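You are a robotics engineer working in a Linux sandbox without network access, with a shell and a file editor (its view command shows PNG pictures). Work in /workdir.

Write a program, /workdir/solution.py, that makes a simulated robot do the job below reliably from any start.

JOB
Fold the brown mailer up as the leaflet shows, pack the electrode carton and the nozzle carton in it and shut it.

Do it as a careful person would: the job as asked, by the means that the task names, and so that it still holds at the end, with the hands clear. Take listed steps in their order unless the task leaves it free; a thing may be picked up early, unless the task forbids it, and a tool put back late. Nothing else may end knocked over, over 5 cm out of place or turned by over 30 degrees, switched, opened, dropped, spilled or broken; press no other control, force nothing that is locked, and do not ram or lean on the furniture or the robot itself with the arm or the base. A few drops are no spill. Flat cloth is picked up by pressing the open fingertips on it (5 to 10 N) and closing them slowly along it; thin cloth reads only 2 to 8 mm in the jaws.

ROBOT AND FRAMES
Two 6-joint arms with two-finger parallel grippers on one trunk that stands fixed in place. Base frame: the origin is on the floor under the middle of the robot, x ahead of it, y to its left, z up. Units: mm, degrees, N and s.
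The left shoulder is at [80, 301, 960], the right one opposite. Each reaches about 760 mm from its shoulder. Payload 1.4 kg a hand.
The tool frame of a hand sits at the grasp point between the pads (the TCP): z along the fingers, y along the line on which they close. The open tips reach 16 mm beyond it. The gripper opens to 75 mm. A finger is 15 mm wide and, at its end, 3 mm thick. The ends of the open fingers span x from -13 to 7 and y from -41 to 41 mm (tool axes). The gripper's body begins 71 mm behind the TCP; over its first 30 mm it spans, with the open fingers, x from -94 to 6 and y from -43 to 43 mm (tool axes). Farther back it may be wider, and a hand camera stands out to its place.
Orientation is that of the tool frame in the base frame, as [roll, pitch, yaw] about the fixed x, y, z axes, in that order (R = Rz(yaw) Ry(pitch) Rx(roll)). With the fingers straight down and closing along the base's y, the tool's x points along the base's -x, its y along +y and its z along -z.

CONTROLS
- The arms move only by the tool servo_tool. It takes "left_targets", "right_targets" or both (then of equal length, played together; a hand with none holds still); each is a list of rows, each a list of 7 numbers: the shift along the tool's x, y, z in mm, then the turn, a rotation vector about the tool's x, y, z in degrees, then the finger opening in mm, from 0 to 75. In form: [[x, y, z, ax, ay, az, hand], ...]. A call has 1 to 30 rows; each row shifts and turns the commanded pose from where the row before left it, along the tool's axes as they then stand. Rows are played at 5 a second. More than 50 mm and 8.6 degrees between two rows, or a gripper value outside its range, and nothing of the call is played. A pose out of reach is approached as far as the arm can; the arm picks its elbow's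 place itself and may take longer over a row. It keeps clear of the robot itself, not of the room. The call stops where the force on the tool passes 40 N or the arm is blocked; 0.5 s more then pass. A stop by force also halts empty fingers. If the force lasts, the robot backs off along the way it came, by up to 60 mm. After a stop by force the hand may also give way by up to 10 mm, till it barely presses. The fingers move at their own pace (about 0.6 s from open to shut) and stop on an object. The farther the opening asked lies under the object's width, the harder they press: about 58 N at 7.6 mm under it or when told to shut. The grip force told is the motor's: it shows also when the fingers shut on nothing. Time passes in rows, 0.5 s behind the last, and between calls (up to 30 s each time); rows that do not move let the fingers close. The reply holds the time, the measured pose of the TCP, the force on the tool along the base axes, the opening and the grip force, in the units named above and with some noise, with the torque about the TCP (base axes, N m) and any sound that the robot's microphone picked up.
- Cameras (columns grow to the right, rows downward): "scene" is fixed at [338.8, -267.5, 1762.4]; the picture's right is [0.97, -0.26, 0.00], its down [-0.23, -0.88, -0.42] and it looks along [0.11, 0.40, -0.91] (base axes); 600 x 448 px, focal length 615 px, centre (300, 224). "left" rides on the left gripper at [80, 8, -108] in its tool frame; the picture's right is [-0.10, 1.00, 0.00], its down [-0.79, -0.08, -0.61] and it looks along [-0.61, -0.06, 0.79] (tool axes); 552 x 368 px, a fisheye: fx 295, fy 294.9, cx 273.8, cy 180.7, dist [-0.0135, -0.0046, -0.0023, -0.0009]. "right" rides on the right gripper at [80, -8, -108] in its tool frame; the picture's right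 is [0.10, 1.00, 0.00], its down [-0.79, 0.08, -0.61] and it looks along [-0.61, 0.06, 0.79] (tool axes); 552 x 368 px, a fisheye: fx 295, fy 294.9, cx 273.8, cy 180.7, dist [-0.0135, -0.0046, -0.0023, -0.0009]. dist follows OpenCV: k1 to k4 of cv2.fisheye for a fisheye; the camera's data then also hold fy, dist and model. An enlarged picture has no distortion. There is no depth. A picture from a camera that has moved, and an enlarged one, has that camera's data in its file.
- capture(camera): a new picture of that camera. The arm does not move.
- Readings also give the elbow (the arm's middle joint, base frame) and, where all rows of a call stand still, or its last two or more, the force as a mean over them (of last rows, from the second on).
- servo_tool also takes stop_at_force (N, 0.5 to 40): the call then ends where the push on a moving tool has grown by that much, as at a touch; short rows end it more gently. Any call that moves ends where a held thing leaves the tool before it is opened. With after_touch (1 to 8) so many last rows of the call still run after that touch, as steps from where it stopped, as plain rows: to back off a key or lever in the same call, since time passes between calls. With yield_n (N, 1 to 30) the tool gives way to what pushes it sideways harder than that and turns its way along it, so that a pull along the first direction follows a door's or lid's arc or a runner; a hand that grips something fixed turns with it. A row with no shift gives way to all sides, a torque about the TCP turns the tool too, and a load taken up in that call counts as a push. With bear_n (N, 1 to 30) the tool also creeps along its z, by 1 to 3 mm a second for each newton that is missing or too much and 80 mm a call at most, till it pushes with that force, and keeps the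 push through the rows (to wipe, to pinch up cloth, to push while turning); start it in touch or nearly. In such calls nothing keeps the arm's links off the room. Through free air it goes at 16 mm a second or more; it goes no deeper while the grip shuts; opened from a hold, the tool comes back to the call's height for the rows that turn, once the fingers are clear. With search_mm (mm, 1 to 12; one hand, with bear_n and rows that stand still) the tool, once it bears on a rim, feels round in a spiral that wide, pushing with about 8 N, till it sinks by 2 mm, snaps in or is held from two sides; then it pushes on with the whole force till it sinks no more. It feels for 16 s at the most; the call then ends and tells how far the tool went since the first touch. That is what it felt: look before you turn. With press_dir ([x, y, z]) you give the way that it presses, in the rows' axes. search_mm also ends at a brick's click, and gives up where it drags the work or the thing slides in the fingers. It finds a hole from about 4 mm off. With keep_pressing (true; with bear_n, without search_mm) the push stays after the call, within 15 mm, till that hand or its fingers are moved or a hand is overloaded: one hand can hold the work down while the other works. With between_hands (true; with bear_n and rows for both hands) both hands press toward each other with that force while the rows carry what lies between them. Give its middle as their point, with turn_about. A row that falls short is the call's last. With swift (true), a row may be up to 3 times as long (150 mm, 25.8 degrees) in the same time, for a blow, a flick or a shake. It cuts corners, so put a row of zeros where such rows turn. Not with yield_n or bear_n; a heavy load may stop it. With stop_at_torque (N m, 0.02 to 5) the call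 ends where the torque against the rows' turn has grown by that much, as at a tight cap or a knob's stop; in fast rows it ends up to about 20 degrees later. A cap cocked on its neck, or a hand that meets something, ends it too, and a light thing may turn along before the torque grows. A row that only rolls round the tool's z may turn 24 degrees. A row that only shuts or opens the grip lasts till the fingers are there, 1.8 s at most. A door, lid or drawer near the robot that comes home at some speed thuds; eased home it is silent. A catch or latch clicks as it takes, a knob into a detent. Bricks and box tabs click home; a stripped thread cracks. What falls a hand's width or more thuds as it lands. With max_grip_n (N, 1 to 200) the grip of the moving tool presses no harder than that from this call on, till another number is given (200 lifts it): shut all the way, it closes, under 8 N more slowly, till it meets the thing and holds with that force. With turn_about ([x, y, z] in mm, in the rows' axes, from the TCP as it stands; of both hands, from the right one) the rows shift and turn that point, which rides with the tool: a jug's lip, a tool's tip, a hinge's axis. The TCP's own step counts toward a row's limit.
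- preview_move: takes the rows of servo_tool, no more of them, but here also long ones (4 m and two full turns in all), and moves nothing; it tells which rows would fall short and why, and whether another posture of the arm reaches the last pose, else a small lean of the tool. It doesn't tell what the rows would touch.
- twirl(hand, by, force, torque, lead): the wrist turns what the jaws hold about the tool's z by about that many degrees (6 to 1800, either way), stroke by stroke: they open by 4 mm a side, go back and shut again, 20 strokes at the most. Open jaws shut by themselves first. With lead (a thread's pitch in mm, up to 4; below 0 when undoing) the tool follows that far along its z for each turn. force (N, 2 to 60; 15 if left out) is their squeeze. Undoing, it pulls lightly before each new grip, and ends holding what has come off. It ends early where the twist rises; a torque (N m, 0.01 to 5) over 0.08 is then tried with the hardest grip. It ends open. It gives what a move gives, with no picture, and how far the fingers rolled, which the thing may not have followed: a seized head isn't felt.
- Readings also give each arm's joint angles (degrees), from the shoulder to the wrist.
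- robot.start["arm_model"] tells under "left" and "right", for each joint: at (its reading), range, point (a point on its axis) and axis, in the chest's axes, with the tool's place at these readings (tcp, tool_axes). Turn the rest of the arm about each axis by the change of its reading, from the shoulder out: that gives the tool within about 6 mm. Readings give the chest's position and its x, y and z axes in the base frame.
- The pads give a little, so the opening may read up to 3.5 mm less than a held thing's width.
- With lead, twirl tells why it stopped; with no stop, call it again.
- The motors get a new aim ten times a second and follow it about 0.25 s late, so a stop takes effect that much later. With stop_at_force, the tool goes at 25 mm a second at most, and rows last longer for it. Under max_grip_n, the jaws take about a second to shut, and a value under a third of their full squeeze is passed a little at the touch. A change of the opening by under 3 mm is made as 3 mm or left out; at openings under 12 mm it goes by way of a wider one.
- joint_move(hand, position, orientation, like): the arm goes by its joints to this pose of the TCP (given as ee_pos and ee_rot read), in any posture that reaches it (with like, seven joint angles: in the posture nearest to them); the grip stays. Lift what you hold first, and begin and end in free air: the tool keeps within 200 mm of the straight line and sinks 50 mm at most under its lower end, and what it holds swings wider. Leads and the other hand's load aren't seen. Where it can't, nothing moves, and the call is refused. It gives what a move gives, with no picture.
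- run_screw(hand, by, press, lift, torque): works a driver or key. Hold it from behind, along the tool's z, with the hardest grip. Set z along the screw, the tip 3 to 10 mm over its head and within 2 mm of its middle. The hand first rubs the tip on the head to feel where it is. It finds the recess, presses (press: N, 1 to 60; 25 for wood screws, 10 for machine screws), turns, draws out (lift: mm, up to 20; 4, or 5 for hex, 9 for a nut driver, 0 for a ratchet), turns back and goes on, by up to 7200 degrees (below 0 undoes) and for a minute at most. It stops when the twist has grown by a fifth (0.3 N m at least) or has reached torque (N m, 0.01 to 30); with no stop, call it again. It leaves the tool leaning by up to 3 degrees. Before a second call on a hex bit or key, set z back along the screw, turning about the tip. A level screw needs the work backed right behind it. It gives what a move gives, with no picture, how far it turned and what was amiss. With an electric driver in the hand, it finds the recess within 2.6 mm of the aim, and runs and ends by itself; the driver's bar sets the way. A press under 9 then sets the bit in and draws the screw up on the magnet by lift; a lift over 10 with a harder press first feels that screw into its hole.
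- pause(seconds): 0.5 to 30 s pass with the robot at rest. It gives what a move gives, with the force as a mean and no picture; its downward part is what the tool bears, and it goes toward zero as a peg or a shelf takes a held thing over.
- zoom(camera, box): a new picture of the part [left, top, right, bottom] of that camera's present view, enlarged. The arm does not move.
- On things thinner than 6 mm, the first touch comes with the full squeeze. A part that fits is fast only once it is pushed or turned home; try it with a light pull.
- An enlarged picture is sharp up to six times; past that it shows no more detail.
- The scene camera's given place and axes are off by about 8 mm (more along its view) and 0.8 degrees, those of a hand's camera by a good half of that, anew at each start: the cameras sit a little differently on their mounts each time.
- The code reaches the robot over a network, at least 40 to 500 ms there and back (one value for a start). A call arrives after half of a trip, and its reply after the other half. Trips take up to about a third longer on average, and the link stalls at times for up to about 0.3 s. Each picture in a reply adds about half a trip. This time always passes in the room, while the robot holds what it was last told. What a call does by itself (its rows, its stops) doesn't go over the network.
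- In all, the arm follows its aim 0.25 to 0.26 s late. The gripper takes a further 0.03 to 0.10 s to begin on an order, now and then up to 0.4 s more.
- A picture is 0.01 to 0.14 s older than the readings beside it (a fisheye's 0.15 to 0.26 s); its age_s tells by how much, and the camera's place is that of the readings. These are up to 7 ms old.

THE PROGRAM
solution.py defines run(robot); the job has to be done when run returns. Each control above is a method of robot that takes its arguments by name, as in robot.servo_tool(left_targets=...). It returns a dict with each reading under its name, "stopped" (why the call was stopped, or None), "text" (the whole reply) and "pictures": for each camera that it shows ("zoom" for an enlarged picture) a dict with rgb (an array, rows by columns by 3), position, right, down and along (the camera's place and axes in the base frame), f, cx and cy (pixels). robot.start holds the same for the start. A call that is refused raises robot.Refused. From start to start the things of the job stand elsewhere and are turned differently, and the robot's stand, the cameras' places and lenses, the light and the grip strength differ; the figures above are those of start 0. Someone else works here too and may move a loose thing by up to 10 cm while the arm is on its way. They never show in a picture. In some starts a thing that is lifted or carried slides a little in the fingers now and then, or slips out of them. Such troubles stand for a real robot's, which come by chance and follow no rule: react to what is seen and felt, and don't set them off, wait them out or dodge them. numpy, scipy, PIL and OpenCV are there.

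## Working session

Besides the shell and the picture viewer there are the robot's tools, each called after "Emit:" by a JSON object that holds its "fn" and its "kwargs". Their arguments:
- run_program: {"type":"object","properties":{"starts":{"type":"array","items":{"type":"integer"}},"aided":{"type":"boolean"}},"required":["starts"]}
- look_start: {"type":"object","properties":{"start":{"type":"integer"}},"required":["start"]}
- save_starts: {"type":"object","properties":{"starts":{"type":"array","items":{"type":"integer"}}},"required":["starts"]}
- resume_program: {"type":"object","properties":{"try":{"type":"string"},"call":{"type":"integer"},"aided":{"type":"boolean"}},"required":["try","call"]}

Start 0 reads:
t: 0.0
left_ee_pos: [322.5, 322.7, 952.7]
left_ee_rot: [179.8, 0.0, 179.8]
left_ft_force: [0.3, -0.6, -0.1]
left_wrist_torque: [-0.01, 0.03, -0.02]
left_grip_width: 75.0
left_grasp_force: 0.1
left_joint angles: [-4.1, 8.0, 0.0, 102.3, 69.7, 90.2, -4.3]
left_elbow: [116.0, 304.1, 1221.1]
right_ee_pos: [303.3, -386.1, 951.0]
right_ee_rot: [-179.4, -0.1, 179.8]
right_ft_force: [0.4, 0.5, -0.3]
right_wrist_torque: [0.0, -0.03, 0.02]
right_grip_width: 75.0
right_grasp_force: 0.0
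right_joint angles: [-16.4, 6.4, 0.0, 104.5, 69.1, 90.6, -16.2]
right_elbow: [107.0, -314.0, 1222.1]
chest position: [0.1, -0.1, 959.9]
chest axes: [[1.0, 0.0, 0.0], [0.0, 1.0, 0.0], [0.0, 0.0, 1.0]]
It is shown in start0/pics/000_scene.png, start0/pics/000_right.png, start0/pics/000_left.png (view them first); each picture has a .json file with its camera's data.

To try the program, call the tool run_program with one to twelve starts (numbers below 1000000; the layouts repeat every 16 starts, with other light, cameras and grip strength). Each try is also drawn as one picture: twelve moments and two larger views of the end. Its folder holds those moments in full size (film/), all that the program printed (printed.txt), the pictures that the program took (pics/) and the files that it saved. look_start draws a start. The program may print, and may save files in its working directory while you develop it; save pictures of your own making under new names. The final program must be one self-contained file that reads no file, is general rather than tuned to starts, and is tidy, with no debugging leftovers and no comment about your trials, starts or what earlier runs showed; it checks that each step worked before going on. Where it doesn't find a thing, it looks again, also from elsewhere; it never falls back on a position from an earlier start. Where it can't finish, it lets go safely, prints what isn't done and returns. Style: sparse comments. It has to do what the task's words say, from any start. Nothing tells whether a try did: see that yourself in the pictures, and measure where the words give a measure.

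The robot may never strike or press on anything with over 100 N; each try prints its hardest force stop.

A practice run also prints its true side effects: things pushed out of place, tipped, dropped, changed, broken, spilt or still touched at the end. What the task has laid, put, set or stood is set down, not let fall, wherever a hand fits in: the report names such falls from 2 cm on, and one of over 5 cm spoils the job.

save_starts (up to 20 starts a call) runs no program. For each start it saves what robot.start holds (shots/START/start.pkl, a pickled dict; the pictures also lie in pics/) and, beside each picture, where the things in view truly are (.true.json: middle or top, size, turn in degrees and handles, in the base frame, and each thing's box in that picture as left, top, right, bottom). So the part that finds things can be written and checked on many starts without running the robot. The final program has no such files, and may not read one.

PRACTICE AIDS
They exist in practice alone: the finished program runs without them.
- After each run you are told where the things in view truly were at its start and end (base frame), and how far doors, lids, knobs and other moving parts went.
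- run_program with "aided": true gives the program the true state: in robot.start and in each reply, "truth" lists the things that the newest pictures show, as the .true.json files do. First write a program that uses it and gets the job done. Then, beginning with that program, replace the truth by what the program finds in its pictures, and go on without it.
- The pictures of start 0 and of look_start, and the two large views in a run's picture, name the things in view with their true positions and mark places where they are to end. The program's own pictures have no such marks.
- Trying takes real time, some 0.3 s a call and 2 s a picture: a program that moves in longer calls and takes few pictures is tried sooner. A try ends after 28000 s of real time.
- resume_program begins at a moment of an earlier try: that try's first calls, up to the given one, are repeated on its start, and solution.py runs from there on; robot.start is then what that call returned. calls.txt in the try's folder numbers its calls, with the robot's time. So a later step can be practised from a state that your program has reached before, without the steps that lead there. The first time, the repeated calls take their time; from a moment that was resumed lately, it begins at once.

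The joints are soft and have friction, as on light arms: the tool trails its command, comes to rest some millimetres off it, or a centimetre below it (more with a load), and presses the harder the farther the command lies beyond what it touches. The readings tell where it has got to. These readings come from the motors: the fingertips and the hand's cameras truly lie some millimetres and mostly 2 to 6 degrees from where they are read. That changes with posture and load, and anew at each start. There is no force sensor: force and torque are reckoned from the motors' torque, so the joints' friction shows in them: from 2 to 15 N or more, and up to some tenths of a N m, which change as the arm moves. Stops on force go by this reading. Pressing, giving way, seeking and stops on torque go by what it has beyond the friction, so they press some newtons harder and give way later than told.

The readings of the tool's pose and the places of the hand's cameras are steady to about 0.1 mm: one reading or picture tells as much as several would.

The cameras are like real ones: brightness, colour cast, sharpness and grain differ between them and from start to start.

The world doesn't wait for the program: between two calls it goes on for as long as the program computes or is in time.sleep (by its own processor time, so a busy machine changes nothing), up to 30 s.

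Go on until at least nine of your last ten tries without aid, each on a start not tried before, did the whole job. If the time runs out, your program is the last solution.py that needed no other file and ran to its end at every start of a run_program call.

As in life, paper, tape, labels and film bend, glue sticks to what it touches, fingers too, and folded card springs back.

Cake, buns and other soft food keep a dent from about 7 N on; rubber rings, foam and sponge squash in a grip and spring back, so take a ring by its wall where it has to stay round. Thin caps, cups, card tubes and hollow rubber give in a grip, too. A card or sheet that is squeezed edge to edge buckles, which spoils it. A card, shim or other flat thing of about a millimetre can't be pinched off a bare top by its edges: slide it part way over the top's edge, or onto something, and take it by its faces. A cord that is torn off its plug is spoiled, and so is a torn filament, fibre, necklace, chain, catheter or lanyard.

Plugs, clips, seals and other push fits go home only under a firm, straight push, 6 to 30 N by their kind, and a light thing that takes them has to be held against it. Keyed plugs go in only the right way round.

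```bash
cd /workdir; ls -laR . | head -50; cat start0/pics/*.json; nproc; free -g; python3 -c "import cv2, numpy, scipy; print(cv2.__version__, numpy.__version__, scipy.__version__)"
```

```text
.:
total 16
drwxr-xr-x  4 agent agent 4096 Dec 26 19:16 .
drwxr-xr-x 22 root  root  4096 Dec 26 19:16 ..
drwxr-xr-x  2 agent agent 4096 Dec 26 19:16 pics
drwxr-xr-x  3 agent agent 4096 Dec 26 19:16 start0

./pics:
total 8
drwxr-xr-x 2 agent agent 4096 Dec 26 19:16 .
drwxr-xr-x 4 agent agent 4096 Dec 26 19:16 ..

./start0:
total 12
drwxr-xr-x 3 agent agent 4096 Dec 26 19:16 .
drwxr-xr-x 4 agent agent 4096 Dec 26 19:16 ..
drwxr-xr-x 2 agent agent 4096 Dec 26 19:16 pics

./start0/pics:
total 1016
drwxr-xr-x 2 agent agent   4096 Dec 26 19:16 .
drwxr-xr-x 3 agent agent   4096 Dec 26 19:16 ..
-rw-r--r-- 1 agent agent    276 Jan  1  1970 000_left.json
-rw-r--r-- 1 agent agent 339235 Jan  1  1970 000_left.png
-rw-r--r-- 1 agent agent    277 Jan  1  1970 000_right.json
-rw-r--r-- 1 agent agent 301293 Jan  1  1970 000_right.png
-rw-r--r-- 1 agent agent    196 Jan  1  1970 000_scene.json
-rw-r--r-- 1 agent agent 374421 Jan  1  1970 000_scene.png
{"position": [241.8, 330.2, 1061.1], "right": [0.1026, 0.9947, 0.0026], "down": [0.7868, -0.0827, 0.6117], "along": [0.6087, -0.0607, -0.7911], "f": 295.0, "cx": 273.8, "cy": 180.7, "fy": 294.9, "dist": [-0.0135, -0.0046, -0.0023, -0.0009], "model": "fisheye", "age_s": 0.191}{"position": [223.2, -392.6, 1058.5], "right": [-0.0923, 0.9957, -0.0109], "down": [0.7888, 0.0798, 0.6095], "along": [0.6078, 0.0476, -0.7927], "f": 295.0, "cx": 273.8, "cy": 180.7, "fy": 294.9, "dist": [-0.0135, -0.0046, -0.0023, -0.0009], "model": "fisheye", "age_s": 0.228}{"position": [338.8, -267.5, 1762.4], "right": [0.9665, -0.2566, 0.0], "down": [-0.2331, -0.8781, -0.4179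], "along": [0.1072, 0.404, -0.9085], "f": 614.8, "cx": 300.0, "cy": 224.0, "age_s": 0.122}2
               total        used        free      shared  buff/cache   available
Mem:               3           0           3           0           0           3
Swap:              0           0           0
4.12.0 2.3.5 1.16.1
```

View /workdir/start0/pics/000_scene.png

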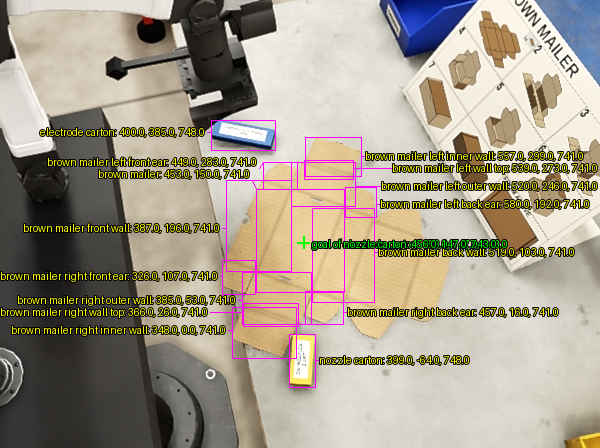

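View /workdir/start0/pics/000_right.png

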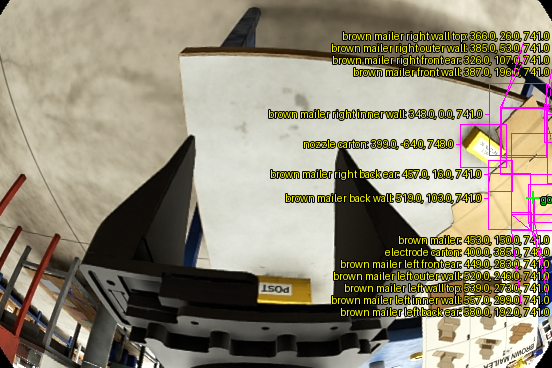

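View /workdir/start0/pics/000_left.png

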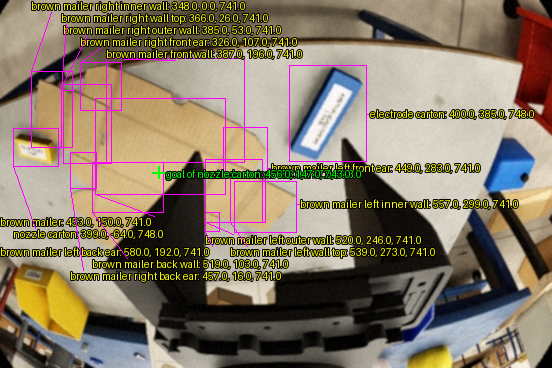

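Emit:
{"fn": "save_starts", "kwargs": {"starts": [0,1,2,3,4,5,6,7,8,9,10,11,12,13,14,15]}}

```text
shots/0: start.pkl, pics/000_scene.true.json, pics/000_right.true.json, pics/000_left.true.json
shots/1: start.pkl, pics/000_scene.true.json, pics/000_right.true.json, pics/000_left.true.json
shots/2: start.pkl, pics/000_scene.true.json, pics/000_right.true.json, pics/000_left.true.json
shots/3: start.pkl, pics/000_scene.true.json, pics/000_right.true.json, pics/000_left.true.json
shots/4: start.pkl, pics/000_scene.true.json, pics/000_right.true.json, pics/000_left.true.json
shots/5: start.pkl, pics/000_scene.true.json, pics/000_right.true.json, pics/000_left.true.json
shots/6: start.pkl, pics/000_scene.true.json, pics/000_right.true.json, pics/000_left.true.json
shots/7: start.pkl, pics/000_scene.true.json, pics/000_right.true.json, pics/000_left.true.json
shots/8: start.pkl, pics/000_scene.true.json, pics/000_right.true.json, pics/000_left.true.json
shots/9: start.pkl, pics/000_scene.true.json, pics/000_right.true.json, pics/000_left.true.json
shots/10: start.pkl, pics/000_scene.true.json, pics/000_right.true.json, pics/000_left.true.json
shots/11: start.pkl, pics/000_scene.true.json, pics/000_right.true.json, pics/000_left.true.json
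shots/12: start.pkl, pics/000_scene.true.json, pics/000_right.true.json, pics/000_left.true.json
shots/13: start.pkl, pics/000_scene.true.json, pics/000_right.true.json, pics/000_left.true.json
shots/14: start.pkl, pics/000_scene.true.json, pics/000_right.true.json, pics/000_left.true.json
shots/15: start.pkl, pics/000_scene.true.json, pics/000_right.true.json, pics/000_left.true.json
```

```bash
cd /workdir; ls -R shots/0; cat shots/0/pics/000_scene.true.json; python3 -c "
import pickle
d=pickle.load(open('shots/0/start.pkl','rb'))
for k,v in d.items():
    if k=='pictures':
        for c,p in v.items(): print(c,{a:(b.shape if a=='rgb' else b) for a,b in p.items()})
    else: print(k,':',v)
"
```

```text
shots/0:
pics
start.pkl

shots/0/pics:
000_left.json
000_left.png
000_left.true.json
000_right.json
000_right.png
000_right.true.json
000_scene.json
000_scene.png
000_scene.true.json
{"time_s": 0.0, "things": [{"name": "brown mailer", "centre": [453.0, 150.0, 741.0], "size": [176.0, 103.0, 3.0], "yaw": -125.0, "tilt": 0, "foot_top_z": [740.0, 743.0], "box": [256, 189, 344, 292]}, {"name": "electrode carton", "centre": [400.0, 385.0, 748.0], "size": [118.0, 38.0, 17.0], "yaw": -27.0, "tilt": 0, "foot_top_z": [740.0, 757.0], "box": [211, 120, 275, 150]}, {"name": "brown mailer inside", "top": [456.0, 147.0, 743.0], "size": [132.0, 76.0], "yaw": -125.0}, {"name": "nozzle carton", "centre": [399.0, -64.0, 748.0], "size": [80.0, 36.0, 17.0], "yaw": 71.0, "tilt": 0, "foot_top_z": [740.0, 757.0], "box": [289, 334, 315, 387]}, {"name": "brown mailer left front ear", "centre": [449.0, 283.0, 741.0], "handles": [[462.0, 295.0, 741.0]], "moves": "turns", "axis": [0.82, -0.57, 0.0], "pivot": [434.0, 266.0, 741.0], "now": -0.0, "shut_open": [90.0, 0.0], "box": [263, 162, 297, 189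]}, {"name": "brown mailer front wall", "centre": [387.0, 196.0, 741.0], "moves": "turns", "axis": [0.57, 0.82, 0.0], "pivot": [411.0, 179.0, 741.0], "now": 0.0, "shut_open": [90.0, 0.0], "box": [226, 180, 291, 271]}, {"name": "brown mailer left outer wall", "centre": [520.0, 246.0, 741.0], "moves": "turns", "axis": [0.82, -0.57, 0.0], "pivot": [503.0, 222.0, 741.0], "now": -0.0, "shut_open": [90.0, 0.0], "box": [291, 162, 355, 206]}, {"name": "brown mailer right front ear", "centre": [326.0, 107.0, 741.0], "handles": [[319.0, 91.0, 741.0]], "moves": "turns", "axis": [-0.82, 0.57, 0.0], "pivot": [337.0, 127.0, 741.0], "now": -0.0, "shut_open": [90.0, 0.0], "box": [222, 260, 255, 294]}, {"name": "brown mailer left wall top", "centre": [539.0, 273.0, 741.0], "moves": "turns", "axis": [0.82, -0.57, 0.0], "pivot": [537.0, 270.0, 741.0], "now": -0.0, "shut_open": [90.0, 0.0], "box": [304, 160, 353, 179]}, {"name": "brown mailer left inner wall", "centre": [557.0, 299.0, 741.0], "handles": [[570.0, 317.0, 741.0]], "moves": "turns", "axis": [0.82, -0.57, 0.0], "pivot": [541.0, 276.0, 741.0], "now": -0.0, "shut_open": [90.0, 0.0], "box": [305, 137, 361, 176]}, {"name": "brown mailer right outer wall", "centre": [385.0, 53.0, 741.0], "moves": "turns", "axis": [-0.82, 0.57, 0.0], "pivot": [402.0, 77.0, 741.0], "now": -0.0, "shut_open": [90.0, 0.0], "box": [242, 272, 311, 324]}, {"name": "brown mailer left back ear", "centre": [580.0, 192.0, 741.0], "handles": [[586.0, 208.0, 741.0]], "moves": "turns", "axis": [0.82, -0.57, 0.0], "pivot": [568.0, 172.0, 741.0], "now": 0.0, "shut_open": [90.0, 0.0], "box": [345, 187, 376, 217]}, {"name": "brown mailer back wall", "centre": [519.0, 103.0, 741.0], "moves": "turns", "axis": [-0.57, -0.82, 0.0], "pivot": [495.0, 120.0, 741.0], "now": -0.0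, "shut_open": [90.0, 0.0], "box": [312, 208, 374, 302]}, {"name": "brown mailer right wall top", "centre": [366.0, 26.0, 741.0], "moves": "turns", "axis": [-0.82, 0.57, 0.0], "pivot": [368.0, 29.0, 741.0], "now": -0.0, "shut_open": [90.0, 0.0], "box": [243, 303, 298, 326]}, {"name": "brown mailer right inner wall", "centre": [348.0, 0.0, 741.0], "handles": [[336.0, -18.0, 741.0]], "moves": "turns", "axis": [-0.82, 0.57, 0.0], "pivot": [365.0, 23.0, 741.0], "now": -0.0, "shut_open": [90.0, 0.0], "box": [232, 307, 296, 358]}, {"name": "brown mailer right back ear", "centre": [457.0, 16.0, 741.0], "handles": [[444.0, 4.0, 741.0]], "moves": "turns", "axis": [-0.82, 0.57, 0.0], "pivot": [471.0, 33.0, 741.0], "now": 0.0, "shut_open": [90.0, 0.0], "box": [305, 291, 343, 324]}]}stopped : None
text : t: 0.0
left_ee_pos: [322.5, 322.7, 952.7]
left_ee_rot: [179.8, 0.0, 179.8]
left_ft_force: [0.3, -0.6, -0.1]
left_wrist_torque: [-0.01, 0.03, -0.02]
left_grip_width: 75.0
left_grasp_force: 0.1
left_joint angles: [-4.1, 8.0, 0.0, 102.3, 69.7, 90.2, -4.3]
left_elbow: [116.0, 304.1, 1221.1]
right_ee_pos: [303.3, -386.1, 951.0]
right_ee_rot: [-179.4, -0.1, 179.8]
right_ft_force: [0.4, 0.5, -0.3]
right_wrist_torque: [0.0, -0.03, 0.02]
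right_grip_width: 75.0
right_grasp_force: 0.0
right_joint angles: [-16.4, 6.4, 0.0, 104.5, 69.1, 90.6, -16.2]
right_elbow: [107.0, -314.0, 1222.1]
chest position: [0.1, -0.1, 959.9]
chest axes: [[1.0, 0.0, 0.0], [0.0, 1.0, 0.0], [0.0, 0.0, 1.0]]
t : 0.0
left_ee_pos : [322.5, 322.7, 952.7]
left_ee_rot : [179.8, 0.0, 179.8]
left_ft_force : [0.3, -0.6, -0.1]
left_wrist_torque : [-0.01, 0.03, -0.02]
left_grip_width : 75.0
left_grasp_force : 0.1
left_joint angles : [-4.1, 8.0, 0.0, 102.3, 69.7, 90.2, -4.3]
left_elbow : [116.0, 304.1, 1221.1]
right_ee_pos : [303.3, -386.1, 951.0]
right_ee_rot : [-179.4, -0.1, 179.8]
right_ft_force : [0.4, 0.5, -0.3]
right_wrist_torque : [0.0, -0.03, 0.02]
right_grip_width : 75.0
right_grasp_force : 0.0
right_joint angles : [-16.4, 6.4, 0.0, 104.5, 69.1, 90.6, -16.2]
right_elbow : [107.0, -314.0, 1222.1]
chest position : [0.1, -0.1, 959.9]
chest axes : [[1.0, 0.0, 0.0], [0.0, 1.0, 0.0], [0.0, 0.0, 1.0]]
scene {'position': array([ 338.8, -267.5, 1762.4]), 'right': array([ 0.9665, -0.2566,  0.    ]), 'down': array([-0.2331, -0.8781, -0.4179]), 'along': array([ 0.1072,  0.404 , -0.9085]), 'f': 614.8, 'cx': 300.0, 'cy': 224.0, 'age_s': 0.122, 'rgb': (448, 600, 3)}
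right {'position': array([ 223.2, -392.6, 1058.5]), 'right': array([-0.0923,  0.9957, -0.0109]), 'down': array([0.7888, 0.0798, 0.6095]), 'along': array([ 0.6078,  0.0476, -0.7927]), 'f': 295.0, 'cx': 273.8, 'cy': 180.7, 'fy': 294.9, 'dist': array([-0.0135, -0.0046, -0.0023, -0.0009]), 'model': 'fisheye', 'age_s': 0.228, 'rgb': (368, 552, 3)}
left {'position': array([ 241.8,  330.2, 1061.1]), 'right': array([0.1026, 0.9947, 0.0026]), 'down': array([ 0.7868, -0.0827,  0.6117]), 'along': array([ 0.6087, -0.0607, -0.7911]), 'f': 295.0, 'cx': 273.8, 'cy': 180.7, 'fy': 294.9, 'dist': array([-0.0135, -0.0046, -0.0023, -0.0009]), 'model': 'fisheye', 'age_s': 0.191, 'rgb': (368, 552, 3)}
arm_model : {'left': {'at': [-4.06, 7.97, 0.0, 102.28, 69.74, 90.21, -4.25], 'range': [[-148.0, 173.0], [-88.0, 118.0], [0.0, 0.0], [2.0, 175.0], [-88.0, 88.0], [2.0, 178.0], [-118.0, 118.0]], 'point': [[60.0, 300.0, -40.9], [80.0, 301.4, 0.0], [80.0, 301.4, 0.0], [116.4, 304.0, 261.5], [366.4, 321.7, 233.0], [405.9, 324.6, 159.0], [366.5, 321.9, 123.7]], 'axis': [[0.0, 0.0, -1.0], [-0.0709, 0.9975, 0.0], [0.0, 0.0, 0.0], [-0.0709, 0.9975, 0.0], [-0.0709, 0.9975, 0.0], [0.9975, 0.0709, 0.0003], [-0.0001, -0.0036, 1.0]], 'slides': [False, False, False, False, False, False, False], 'tcp': [322.5, 322.5, -7.3], 'tool_axes': [[-1.0, 0.0033, -0.0001], [0.0033, 1.0, 0.0036], [0.0001, 0.0036, -1.0]]}, 'right': {'at': [-16.39, 6.38, 0.0, 104.49, 69.09, 90.59, -16.2], 'range': [[-148.0, 173.0], [-88.0, 118.0], [0.0, 0.0], [2.0, 175.0], [-88.0, 88.0], [2.0, 178.0], [-118.0, 118.0]], 'point': [[60.0, -300.0, -40.9], [79.2, -305.6, 0.0], [79.2, -305.6, 0.0], [107.3, -313.9, 262.4], [347.5, -384.6, 231.2], [385.4, -395.7, 157.2], [347.4, -385.0, 121.9]], 'axis': [[0.0, 0.0, 1.0], [0.2823, 0.9593, 0.0], [0.0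, 0.0, 0.0], [0.2823, 0.9593, 0.0], [0.2823, 0.9593, 0.0], [-0.9593, 0.2823, -0.0008], [-0.0022, -0.0101, -0.9999]], 'slides': [False, False, False, False, False, False, False], 'tcp': [303.2, -386.1, -9.0], 'tool_axes': [[-1.0, 0.0035, 0.0021], [0.0034, 0.9999, -0.0102], [-0.0022, -0.0101, -0.9999]]}}
```

```bash
cd /workdir; mkdir -p v; python3 -c "
import pickle,json,cv2,numpy as np
ims=[]
for s in range(16):
    d=pickle.load(open(f'shots/{s}/start.pkl','rb'))
    ims.append(d['pictures']['scene']['rgb'][:,:,::-1])
    t=json.load(open(f'shots/{s}/pics/000_scene.true.json'))['things']
    print(s,d['pictures']['scene']['position'],d['pictures']['scene']['along'],d['pictures']['scene']['f'],d['chest position'],d['left_ee_pos'],d['right_ee_pos'])
    for x in t:
        if 'size' in x: print('   ',x['name'],x.get('centre',x.get('top')),x['size'],x['yaw'])
for k in range(4):
    a=ims[4*k:4*k+4]
    cv2.imwrite(f'v/sc{k}.png',np.vstack([np.hstack(a[:2]),np.hstack(a[2:])]))
"
```

```text
0 [ 338.8 -267.5 1762.4] [ 0.1072  0.404  -0.9085] 614.8 [0.1, -0.1, 959.9] [322.5, 322.7, 952.7] [303.3, -386.1, 951.0]
    brown mailer [453.0, 150.0, 741.0] [176.0, 103.0, 3.0] -125.0
    electrode carton [400.0, 385.0, 748.0] [118.0, 38.0, 17.0] -27.0
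    brown mailer inside [456.0, 147.0, 743.0] [132.0, 76.0] -125.0
    nozzle carton [399.0, -64.0, 748.0] [80.0, 36.0, 17.0] 71.0
1 [ 123.5   54.4 1823.8] [ 0.3262  0.0058 -0.9453] 550.0 [0.0, -0.1, 959.9] [278.5, 434.1, 980.2] [298.0, -558.9, 952.9]
    brown mailer [435.0, -82.0, 741.0] [176.0, 103.0, 3.0] -62.0
    electrode carton [583.0, 248.0, 748.0] [118.0, 38.0, 17.0] 35.0
    brown mailer inside [439.0, -80.0, 743.0] [132.0, 76.0] -62.0
    nozzle carton [577.0, -315.0, 748.0] [80.0, 36.0, 17.0] -31.0
2 [ 326.4  -41.8 1894.1] [ 0.0908  0.0803 -0.9926] 439.9 [0.1, -0.1, 960.1] [260.7, 464.2, 1012.8] [329.3, -523.1, 952.9]
    brown mailer [494.0, 38.0, 741.0] [176.0, 103.0, 3.0] -121.0
    electrode carton [392.0, 269.0, 748.0] [118.0, 38.0, 17.0] 107.0
    brown mailer inside [497.0, 36.0, 743.0] [132.0, 76.0] -121.0
    nozzle carton [563.0, -365.0, 748.0] [80.0, 36.0, 17.0] -169.0
3 [ 320.5  -17.2 1849.2] [ 0.1817  0.1204 -0.9759] 529.5 [-0.1, -0.0, 960.0] [382.0, 251.0, 951.8] [313.4, -115.5, 952.2]
    brown mailer [460.0, 28.0, 741.0] [176.0, 103.0, 3.0] -92.0
    electrode carton [508.0, 475.0, 748.0] [118.0, 38.0, 17.0] 65.0
    brown mailer inside [464.0, 28.0, 743.0] [132.0, 76.0] -92.0
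    nozzle carton [414.0, -238.0, 748.0] [80.0, 36.0, 17.0] 34.0
4 [ 337.3  214.9 1853.6] [ 0.1536 -0.1583 -0.9754] 572.5 [-0.3, -0.0, 960.0] [251.7, 472.9, 1016.6] [268.4, -449.3, 1017.3]
    brown mailer [472.0, 30.0, 741.0] [176.0, 103.0, 3.0] -98.0
    electrode carton [575.0, 295.0, 748.0] [118.0, 38.0, 17.0] -168.0
    brown mailer inside [476.0, 29.0, 743.0] [132.0, 76.0] -98.0
    nozzle carton [528.0, -245.0, 748.0] [80.0, 36.0, 17.0] -153.0
5 [ 187.9  220.5 1825.1] [ 0.0656 -0.1319 -0.9891] 332.8 [0.1, 0.1, 959.9] [346.4, 270.4, 952.7] [271.0, -40.1, 975.5]
    brown mailer [306.0, 29.0, 741.0] [176.0, 103.0, 3.0] -108.0
    electrode carton [262.0, 405.0, 748.0] [118.0, 38.0, 17.0] -146.0
    brown mailer inside [309.0, 28.0, 743.0] [132.0, 76.0] -108.0
    nozzle carton [319.0, -223.0, 748.0] [80.0, 36.0, 17.0] -38.0
6 [  80.3 -306.5 2028.8] [ 0.2502  0.2784 -0.9273] 615.4 [0.1, 0.0, 960.0] [266.0, 65.6, 986.0] [354.0, -175.8, 952.7]
    brown mailer [417.0, -25.0, 741.0] [176.0, 103.0, 3.0] -127.0
    electrode carton [296.0, 194.0, 748.0] [118.0, 38.0, 17.0] -157.0
    brown mailer inside [420.0, -27.0, 743.0] [132.0, 76.0] -127.0
    nozzle carton [405.0, -233.0, 748.0] [80.0, 36.0, 17.0] 96.0
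7 [ 311.6   24.2 1877.5] [ 0.1241  0.1091 -0.9863] 498.4 [-0.1, -0.2, 960.2] [310.1, 548.1, 953.5] [259.3, -85.0, 1016.2]
    brown mailer [483.0, 33.0, 741.0] [176.0, 103.0, 3.0] -94.0
    electrode carton [454.0, 395.0, 748.0] [118.0, 38.0, 17.0] -39.0
    brown mailer inside [487.0, 33.0, 743.0] [132.0, 76.0] -94.0
    nozzle carton [406.0, -315.0, 748.0] [80.0, 36.0, 17.0] -103.0
8 [ 166.9  124.3 1863.8] [ 0.161  -0.0323 -0.9864] 455.8 [0.1, 0.1, 960.1] [254.3, 590.5, 953.1] [379.1, -440.7, 950.5]
    brown mailer [318.0, 148.0, 741.0] [176.0, 103.0, 3.0] 63.0
    electrode carton [507.0, 399.0, 748.0] [118.0, 38.0, 17.0] 170.0
    brown mailer inside [315.0, 150.0, 743.0] [132.0, 76.0] 63.0
    nozzle carton [441.0, -290.0, 748.0] [80.0, 36.0, 17.0] 6.0
    parts bin [720.0, -370.0, 800.0] [150.0, 220.0, 120.0] -94.0
9 [ 213.   248.2 1802. ] [ 0.0803 -0.2896 -0.9538] 457.5 [-0.1, 0.0, 959.9] [370.0, 459.1, 950.5] [326.8, -222.9, 986.2]
    brown mailer [399.0, -125.0, 741.0] [176.0, 103.0, 3.0] -9.0
    electrode carton [424.0, 269.0, 748.0] [118.0, 38.0, 17.0] 83.0
    brown mailer inside [400.0, -121.0, 743.0] [132.0, 76.0] -9.0
    nozzle carton [288.0, -336.0, 748.0] [80.0, 36.0, 17.0] -141.0
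10 [ 225.6  373.7 1783.4] [ 0.1934 -0.3836 -0.903 ] 507.1 [0.0, -0.1, 959.9] [306.0, 551.5, 952.9] [260.0, -82.2, 1005.2]
    brown mailer [491.0, 46.0, 741.0] [176.0, 103.0, 3.0] -165.0
    electrode carton [453.0, 341.0, 748.0] [118.0, 38.0, 17.0] -15.0
    brown mailer inside [492.0, 43.0, 743.0] [132.0, 76.0] -165.0
    nozzle carton [451.0, -252.0, 748.0] [80.0, 36.0, 17.0] 61.0
11 [ 159.7 -201.5 1804. ] [ 0.3123  0.1748 -0.9338] 541.5 [-0.1, -0.0, 960.0] [286.4, 423.5, 995.9] [229.0, -497.5, 976.0]
    brown mailer [367.0, -92.0, 741.0] [176.0, 103.0, 3.0] -83.0
    electrode carton [573.0, 164.0, 748.0] [118.0, 38.0, 17.0] -171.0
    brown mailer inside [371.0, -92.0, 743.0] [132.0, 76.0] -83.0
    nozzle carton [507.0, -287.0, 748.0] [80.0, 36.0, 17.0] -75.0
12 [ 240.4  320.4 1728.7] [ 0.2604 -0.3319 -0.9067] 534.3 [0.0, -0.1, 960.0] [258.6, 464.4, 1013.3] [257.9, -92.4, 998.8]
    brown mailer [420.0, 16.0, 741.0] [176.0, 103.0, 3.0] -111.0
    electrode carton [537.0, 250.0, 748.0] [118.0, 38.0, 17.0] -20.0
    brown mailer inside [424.0, 15.0, 743.0] [132.0, 76.0] -111.0
    nozzle carton [530.0, -272.0, 748.0] [80.0, 36.0, 17.0] 27.0
13 [ 118.4   11.4 1787.6] [ 0.3258  0.0683 -0.943 ] 560.3 [0.0, 0.1, 960.0] [347.7, 187.9, 951.8] [314.5, -113.1, 951.8]
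    brown mailer [407.0, 25.0, 741.0] [176.0, 103.0, 3.0] -79.0
    electrode carton [457.0, 452.0, 748.0] [118.0, 38.0, 17.0] 62.0
    brown mailer inside [411.0, 26.0, 743.0] [132.0, 76.0] -79.0
    nozzle carton [374.0, -269.0, 748.0] [80.0, 36.0, 17.0] 167.0
14 [ 239.8   -9.5 1743.1] [ 0.2053  0.1407 -0.9685] 502.1 [0.0, -0.0, 959.9] [345.0, 192.1, 951.6] [267.2, -54.6, 951.7]
    brown mailer [374.0, 60.0, 741.0] [176.0, 103.0, 3.0] -86.0
    electrode carton [340.0, 415.0, 748.0] [118.0, 38.0, 17.0] 61.0
    brown mailer inside [378.0, 61.0, 743.0] [132.0, 76.0] -86.0
    nozzle carton [440.0, -198.0, 748.0] [80.0, 36.0, 17.0] 62.0
15 [ 250.5 -780.5 1343.3] [ 0.1382  0.7936 -0.5926] 556.9 [0.0, 0.1, 959.9] [327.2, 70.9, 951.9] [251.2, -106.4, 1016.3]
    brown mailer [372.0, -27.0, 741.0] [176.0, 103.0, 3.0] -117.0
    electrode carton [434.0, 260.0, 748.0] [118.0, 38.0, 17.0] 56.0
    brown mailer inside [375.0, -29.0, 743.0] [132.0, 76.0] -117.0
    nozzle carton [359.0, -342.0, 748.0] [80.0, 36.0, 17.0] -171.0
```

View /workdir/v/sc0.png

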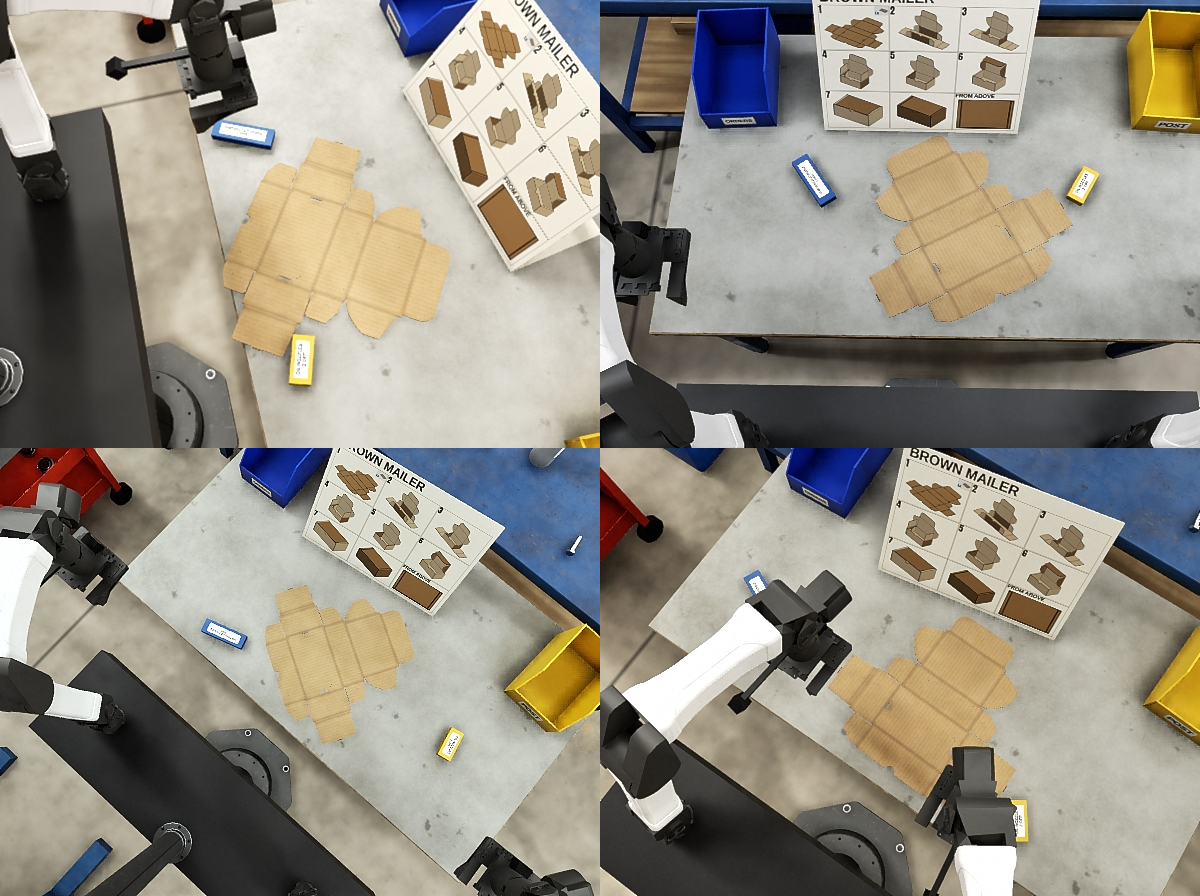

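View /workdir/v/sc1.png

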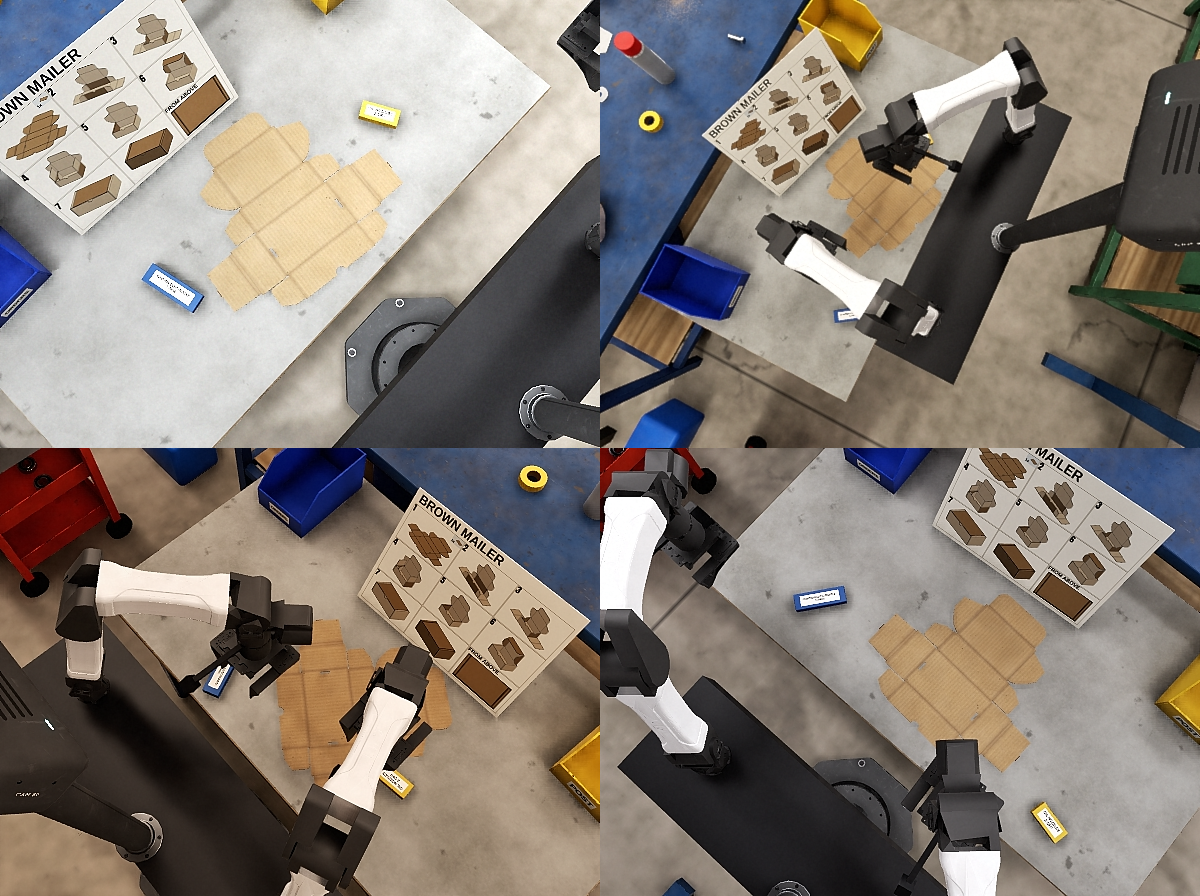

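View /workdir/v/sc2.png

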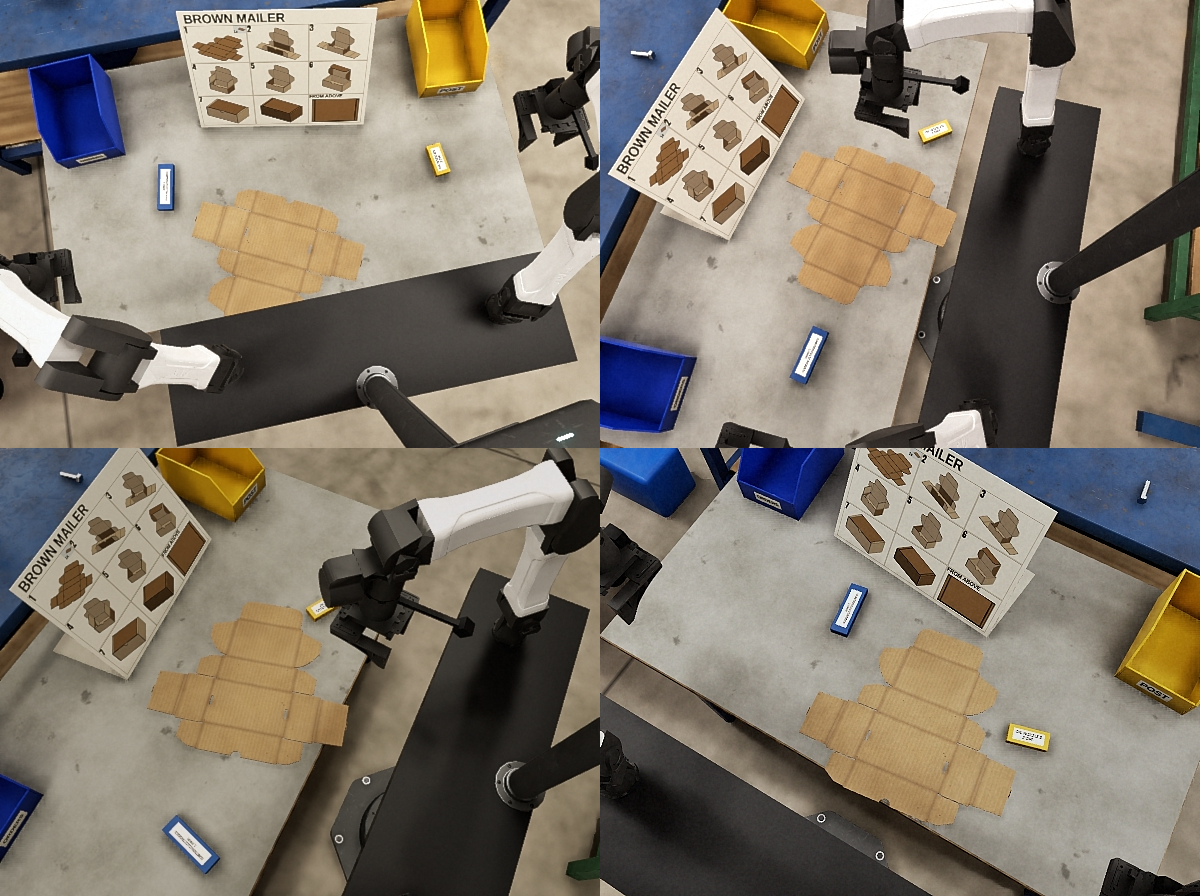

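View /workdir/v/sc3.png

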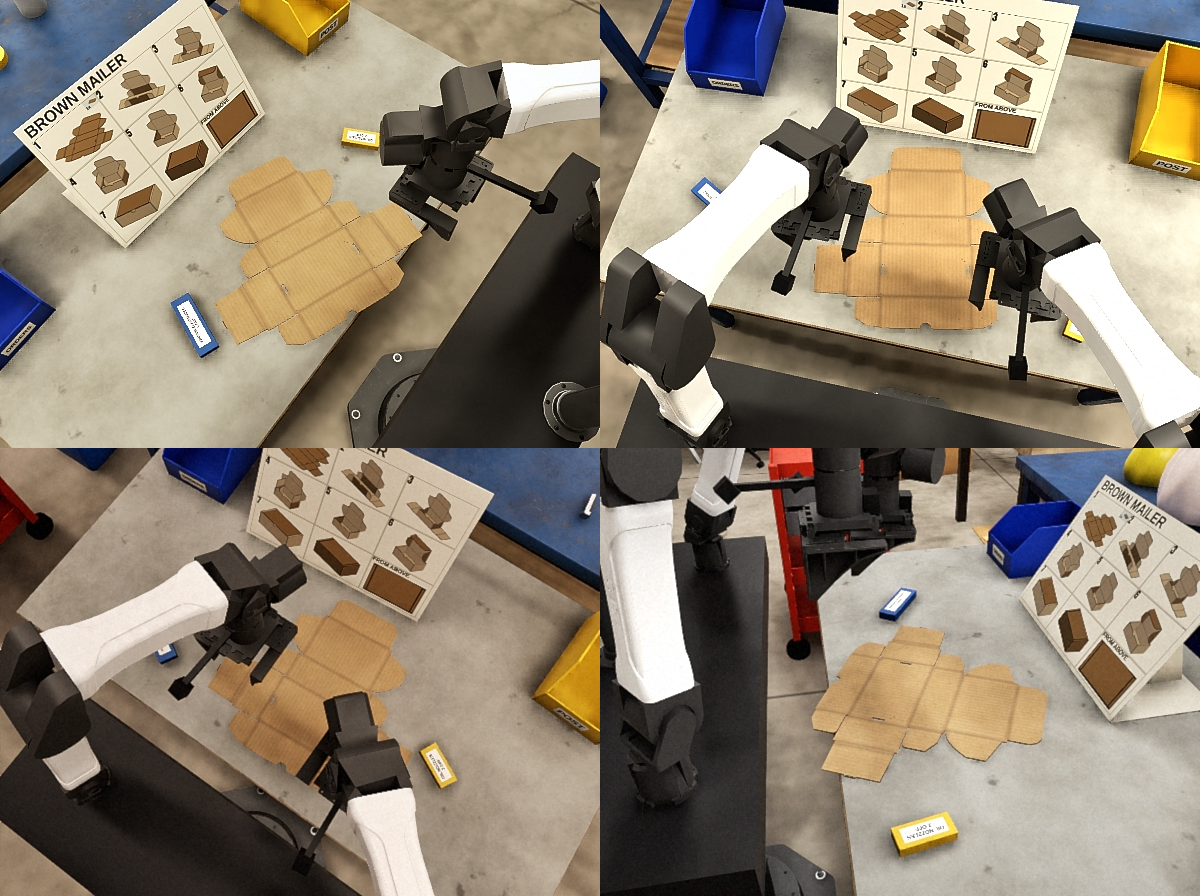

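```bash
cd /workdir; cat > solution.py <<'E'
import cv2, numpy as np
def run(robot):
    for i,b in enumerate([[195,10,380,130],[195,20,260,65],[250,20,315,65],[305,20,370,65],[195,55,260,100],[250,55,315,100],[305,55,370,100],[195,85,260,130],[250,85,315,130],[305,85,370,130]]):
        r=robot.zoom(camera='scene',box=b)
        p=r['pictures']['zoom']
        print({k:(v.shape if k=='rgb' else v) for k,v in p.items()})
    print(r['text'])
    print([a for a in dir(robot) if not a.startswith('_')])
E
```

```text
(no output)
```

Emit:
{"fn": "run_program", "kwargs": {"starts": [8], "aided": true}}

```text
start 8: the program ran to its end; ended at 5 s after 10 calls; force stops 0; side effects: none; picture: runs/002_start8/film.png
truly, at the start (base frame, mm): brown mailer middle [318.0, 148.0, 741.0], turned 63.0 degrees; electrode carton middle [507.0, 399.0, 748.0], turned 170.0 degrees; brown mailer inside top [315.0, 150.0, 743.0], turned 63.0 degrees; nozzle carton middle [441.0, -290.0, 748.0], turned 6.0 degrees; brown mailer right lid wing middle [219.0, 308.0, 741.0], turned to 0.0 degrees (shut 90.0, open 0.0); brown mailer right back ear middle [296.0, 279.0, 741.0], turned to 0.0 degrees (shut 90.0, open 0.0); brown mailer right inner wall middle [401.0, 311.0, 741.0], turned to -0.0 degrees (shut 90.0, open 0.0); parts bin middle [720.0, -370.0, 800.0], turned -94.0 degrees; brown mailer right wall top middle [386.0, 282.0, 741.0], turned to -0.0 degrees (shut 90.0, open 0.0); brown mailer right outer wall middle [372.0, 253.0, 741.0], turned to -0.0 degrees (shut 90.0, open 0.0); brown mailer lid middle [175.0, 220.0, 741.0], turned to -0.0 degrees (shut 90.0, open 0.0)
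truly, at the end (base frame, mm): brown mailer middle [318.0, 148.0, 741.0], turned 63.0 degrees; electrode carton middle [507.0, 399.0, 748.0], turned 170.0 degrees; brown mailer inside top [315.0, 150.0, 743.0], turned 63.0 degrees; nozzle carton middle [441.0, -290.0, 748.0], turned 6.0 degrees; brown mailer right lid wing middle [219.0, 308.0, 741.0], turned to 0.0 degrees (shut 90.0, open 0.0); brown mailer right back ear middle [296.0, 279.0, 741.0], turned to 0.0 degrees (shut 90.0, open 0.0); brown mailer right inner wall middle [401.0, 311.0, 741.0], turned to -0.0 degrees (shut 90.0, open 0.0); parts bin middle [720.0, -370.0, 800.0], turned -94.0 degrees; brown mailer right wall top middle [386.0, 282.0, 741.0], turned to -0.0 degrees (shut 90.0, open 0.0); brown mailer right outer wall middle [372.0, 253.0, 741.0], turned to -0.0 degrees (shut 90.0, open 0.0); brown mailer lid middle [175.0, 220.0, 741.0], turned to -0.0 degrees (shut 90.0, open 0.0)
truly, parts that move: brown mailer right lid wing turns from 90 (shut) to 0 (open) degrees: 0 at the start, 0 to 0 on the way, 0 at the end; brown mailer right back ear turns from 90 (shut) to 0 (open) degrees: 0 at the start, 0 to 0 on the way, 0 at the end; brown mailer right inner wall turns from 90 (shut) to 0 (open) degrees: -0 at the start, -0 to -0 on the way, -0 at the end; brown mailer right wall top turns from 90 (shut) to 0 (open) degrees: -0 at the start, -0 to -0 on the way, -0 at the end; brown mailer right outer wall turns from 90 (shut) to 0 (open) degrees: -0 at the start, -0 to -0 on the way, -0 at the end; brown mailer lid turns from 90 (shut) to 0 (open) degrees: -0 at the start, -0 to -0 on the way, -0 at the end
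array([ 0.161 , -0.0323, -0.9864]), 'f': 1478.3, 'cx': 340.5, 'cy': 723.5, 'age_s': 0.11, 'rgb': (448, 600, 3)}
{'position': array([ 166.9,  124.3, 1863.8]), 'right': array([-0.197 , -0.9804,  0.    ]), 'down': array([-0.9671,  0.1943, -0.1642]), 'along': array([ 0.161 , -0.0323, -0.9864]), 'f': 4207.4, 'cx': 969.2, 'cy': 1899.4, 'age_s': 0.114, 'rgb': (448, 600, 3)}
{'position': array([ 166.9,  124.3, 1863.8]), 'right': array([-0.197 , -0.9804,  0.    ]), 'down': array([-0.9671,  0.1943, -0.1642]), 'along': array([ 0.161 , -0.0323, -0.9864]), 'f': 4207.4, 'cx': 461.5, 'cy': 1899.4, 'age_s': 0.114, 'rgb': (448, 600, 3)}
{'position': array([ 166.9,  124.3, 1863.8]), 'right': array([-0.197 , -0.9804,  0.    ]), 'down': array([-0.9671,  0.1943, -0.1642]), 'along': array([ 0.161 , -0.0323, -0.9864]), 'f': 4207.4, 'cx': -46.2, 'cy': 1899.4, 'age_s': 0.109, 'rgb': (448, 600, 3)}
{'position': array([ 166.9,  124.3, 1863.8]), 'right': array([-0.197 , -0.9804,  0.    ]), 'down': array([-0.9671,  0.1943, -0.1642]), 'along': array([ 0.161 , -0.0323, -0.9864]), 'f': 4207.4, 'cx': 969.2, 'cy': 1576.3, 'age_s': 0.122, 'rgb': (448, 600, 3)}
{'position': array([ 166.9,  124.3, 1863.8]), 'right': array([-0.197 , -0.9804,  0.    ]), 'down': array([-0.9671,  0.1943, -0.1642]), 'along': array([ 0.161 , -0.0323, -0.9864]), 'f': 4207.4, 'cx': 461.5, 'cy': 1576.3, 'age_s': 0.11, 'rgb': (448, 600, 3)}
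{'position': array([ 166.9,  124.3, 1863.8]), 'right': array([-0.197 , -0.9804,  0.    ]), 'down': array([-0.9671,  0.1943, -0.1642]), 'along': array([ 0.161 , -0.0323, -0.9864]), 'f': 4207.4, 'cx': -46.2, 'cy': 1576.3, 'age_s': 0.124, 'rgb': (448, 600, 3)}
{'position': array([ 166.9,  124.3, 1863.8]), 'right': array([-0.197 , -0.9804,  0.    ]), 'down': array([-0.9671,  0.1943, -0.1642]), 'along': array([ 0.161 , -0.0323, -0.9864]), 'f': 4207.4, 'cx': 969.2, 'cy': 1299.4, 'age_s': 0.108, 'rgb': (448, 600, 3)}
{'position': array([ 166.9,  124.3, 1863.8]), 'right': array([-0.197 , -0.9804,  0.    ]), 'down': array([-0.9671,  0.1943, -0.1642]), 'along': array([ 0.161 , -0.0323, -0.9864]), 'f': 4207.4, 'cx': 461.5, 'cy': 1299.4, 'age_s': 0.105, 'rgb': (448, 600, 3)}
{'position': array([ 166.9,  124.3, 1863.8]), 'right': array([-0.197 , -0.9804,  0.    ]), 'down': array([-0.9671,  0.1943, -0.1642]), 'along': array([ 0.161 , -0.0323, -0.9864]), 'f': 4207.4, 'cx': -46.2, 'cy': 1299.4, 'age_s': 0.129, 'rgb': (448, 600, 3)}
9.23 times; it has an f, cx and cy of its own
['Refused', 'start']
```

```bash
cd /workdir; ls runs/002_start8 runs/002_start8/pics; python3 -c "
import cv2,glob,numpy as np
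f=sorted(glob.glob('runs/002_start8/pics/*zoom*.png'))
a=[cv2.imread(x) for x in f]
cv2.imwrite('v/leaf.png',np.vstack([np.hstack(a[1:4]),np.hstack(a[4:7]),np.hstack(a[7:10])]))
"
```

```text
runs/002_start8:
calls.txt
film
film.png
pics
printed.txt
solution.py

runs/002_start8/pics:
000_left.json
000_left.png
000_right.json
000_right.png
000_scene.json
000_scene.png
001_zoom.json
001_zoom.png
002_zoom.json
002_zoom.png
003_zoom.json
003_zoom.png
004_zoom.json
004_zoom.png
005_zoom.json
005_zoom.png
006_zoom.json
006_zoom.png
007_zoom.json
007_zoom.png
008_zoom.json
008_zoom.png
009_zoom.json
009_zoom.png
010_zoom.json
010_zoom.png
```

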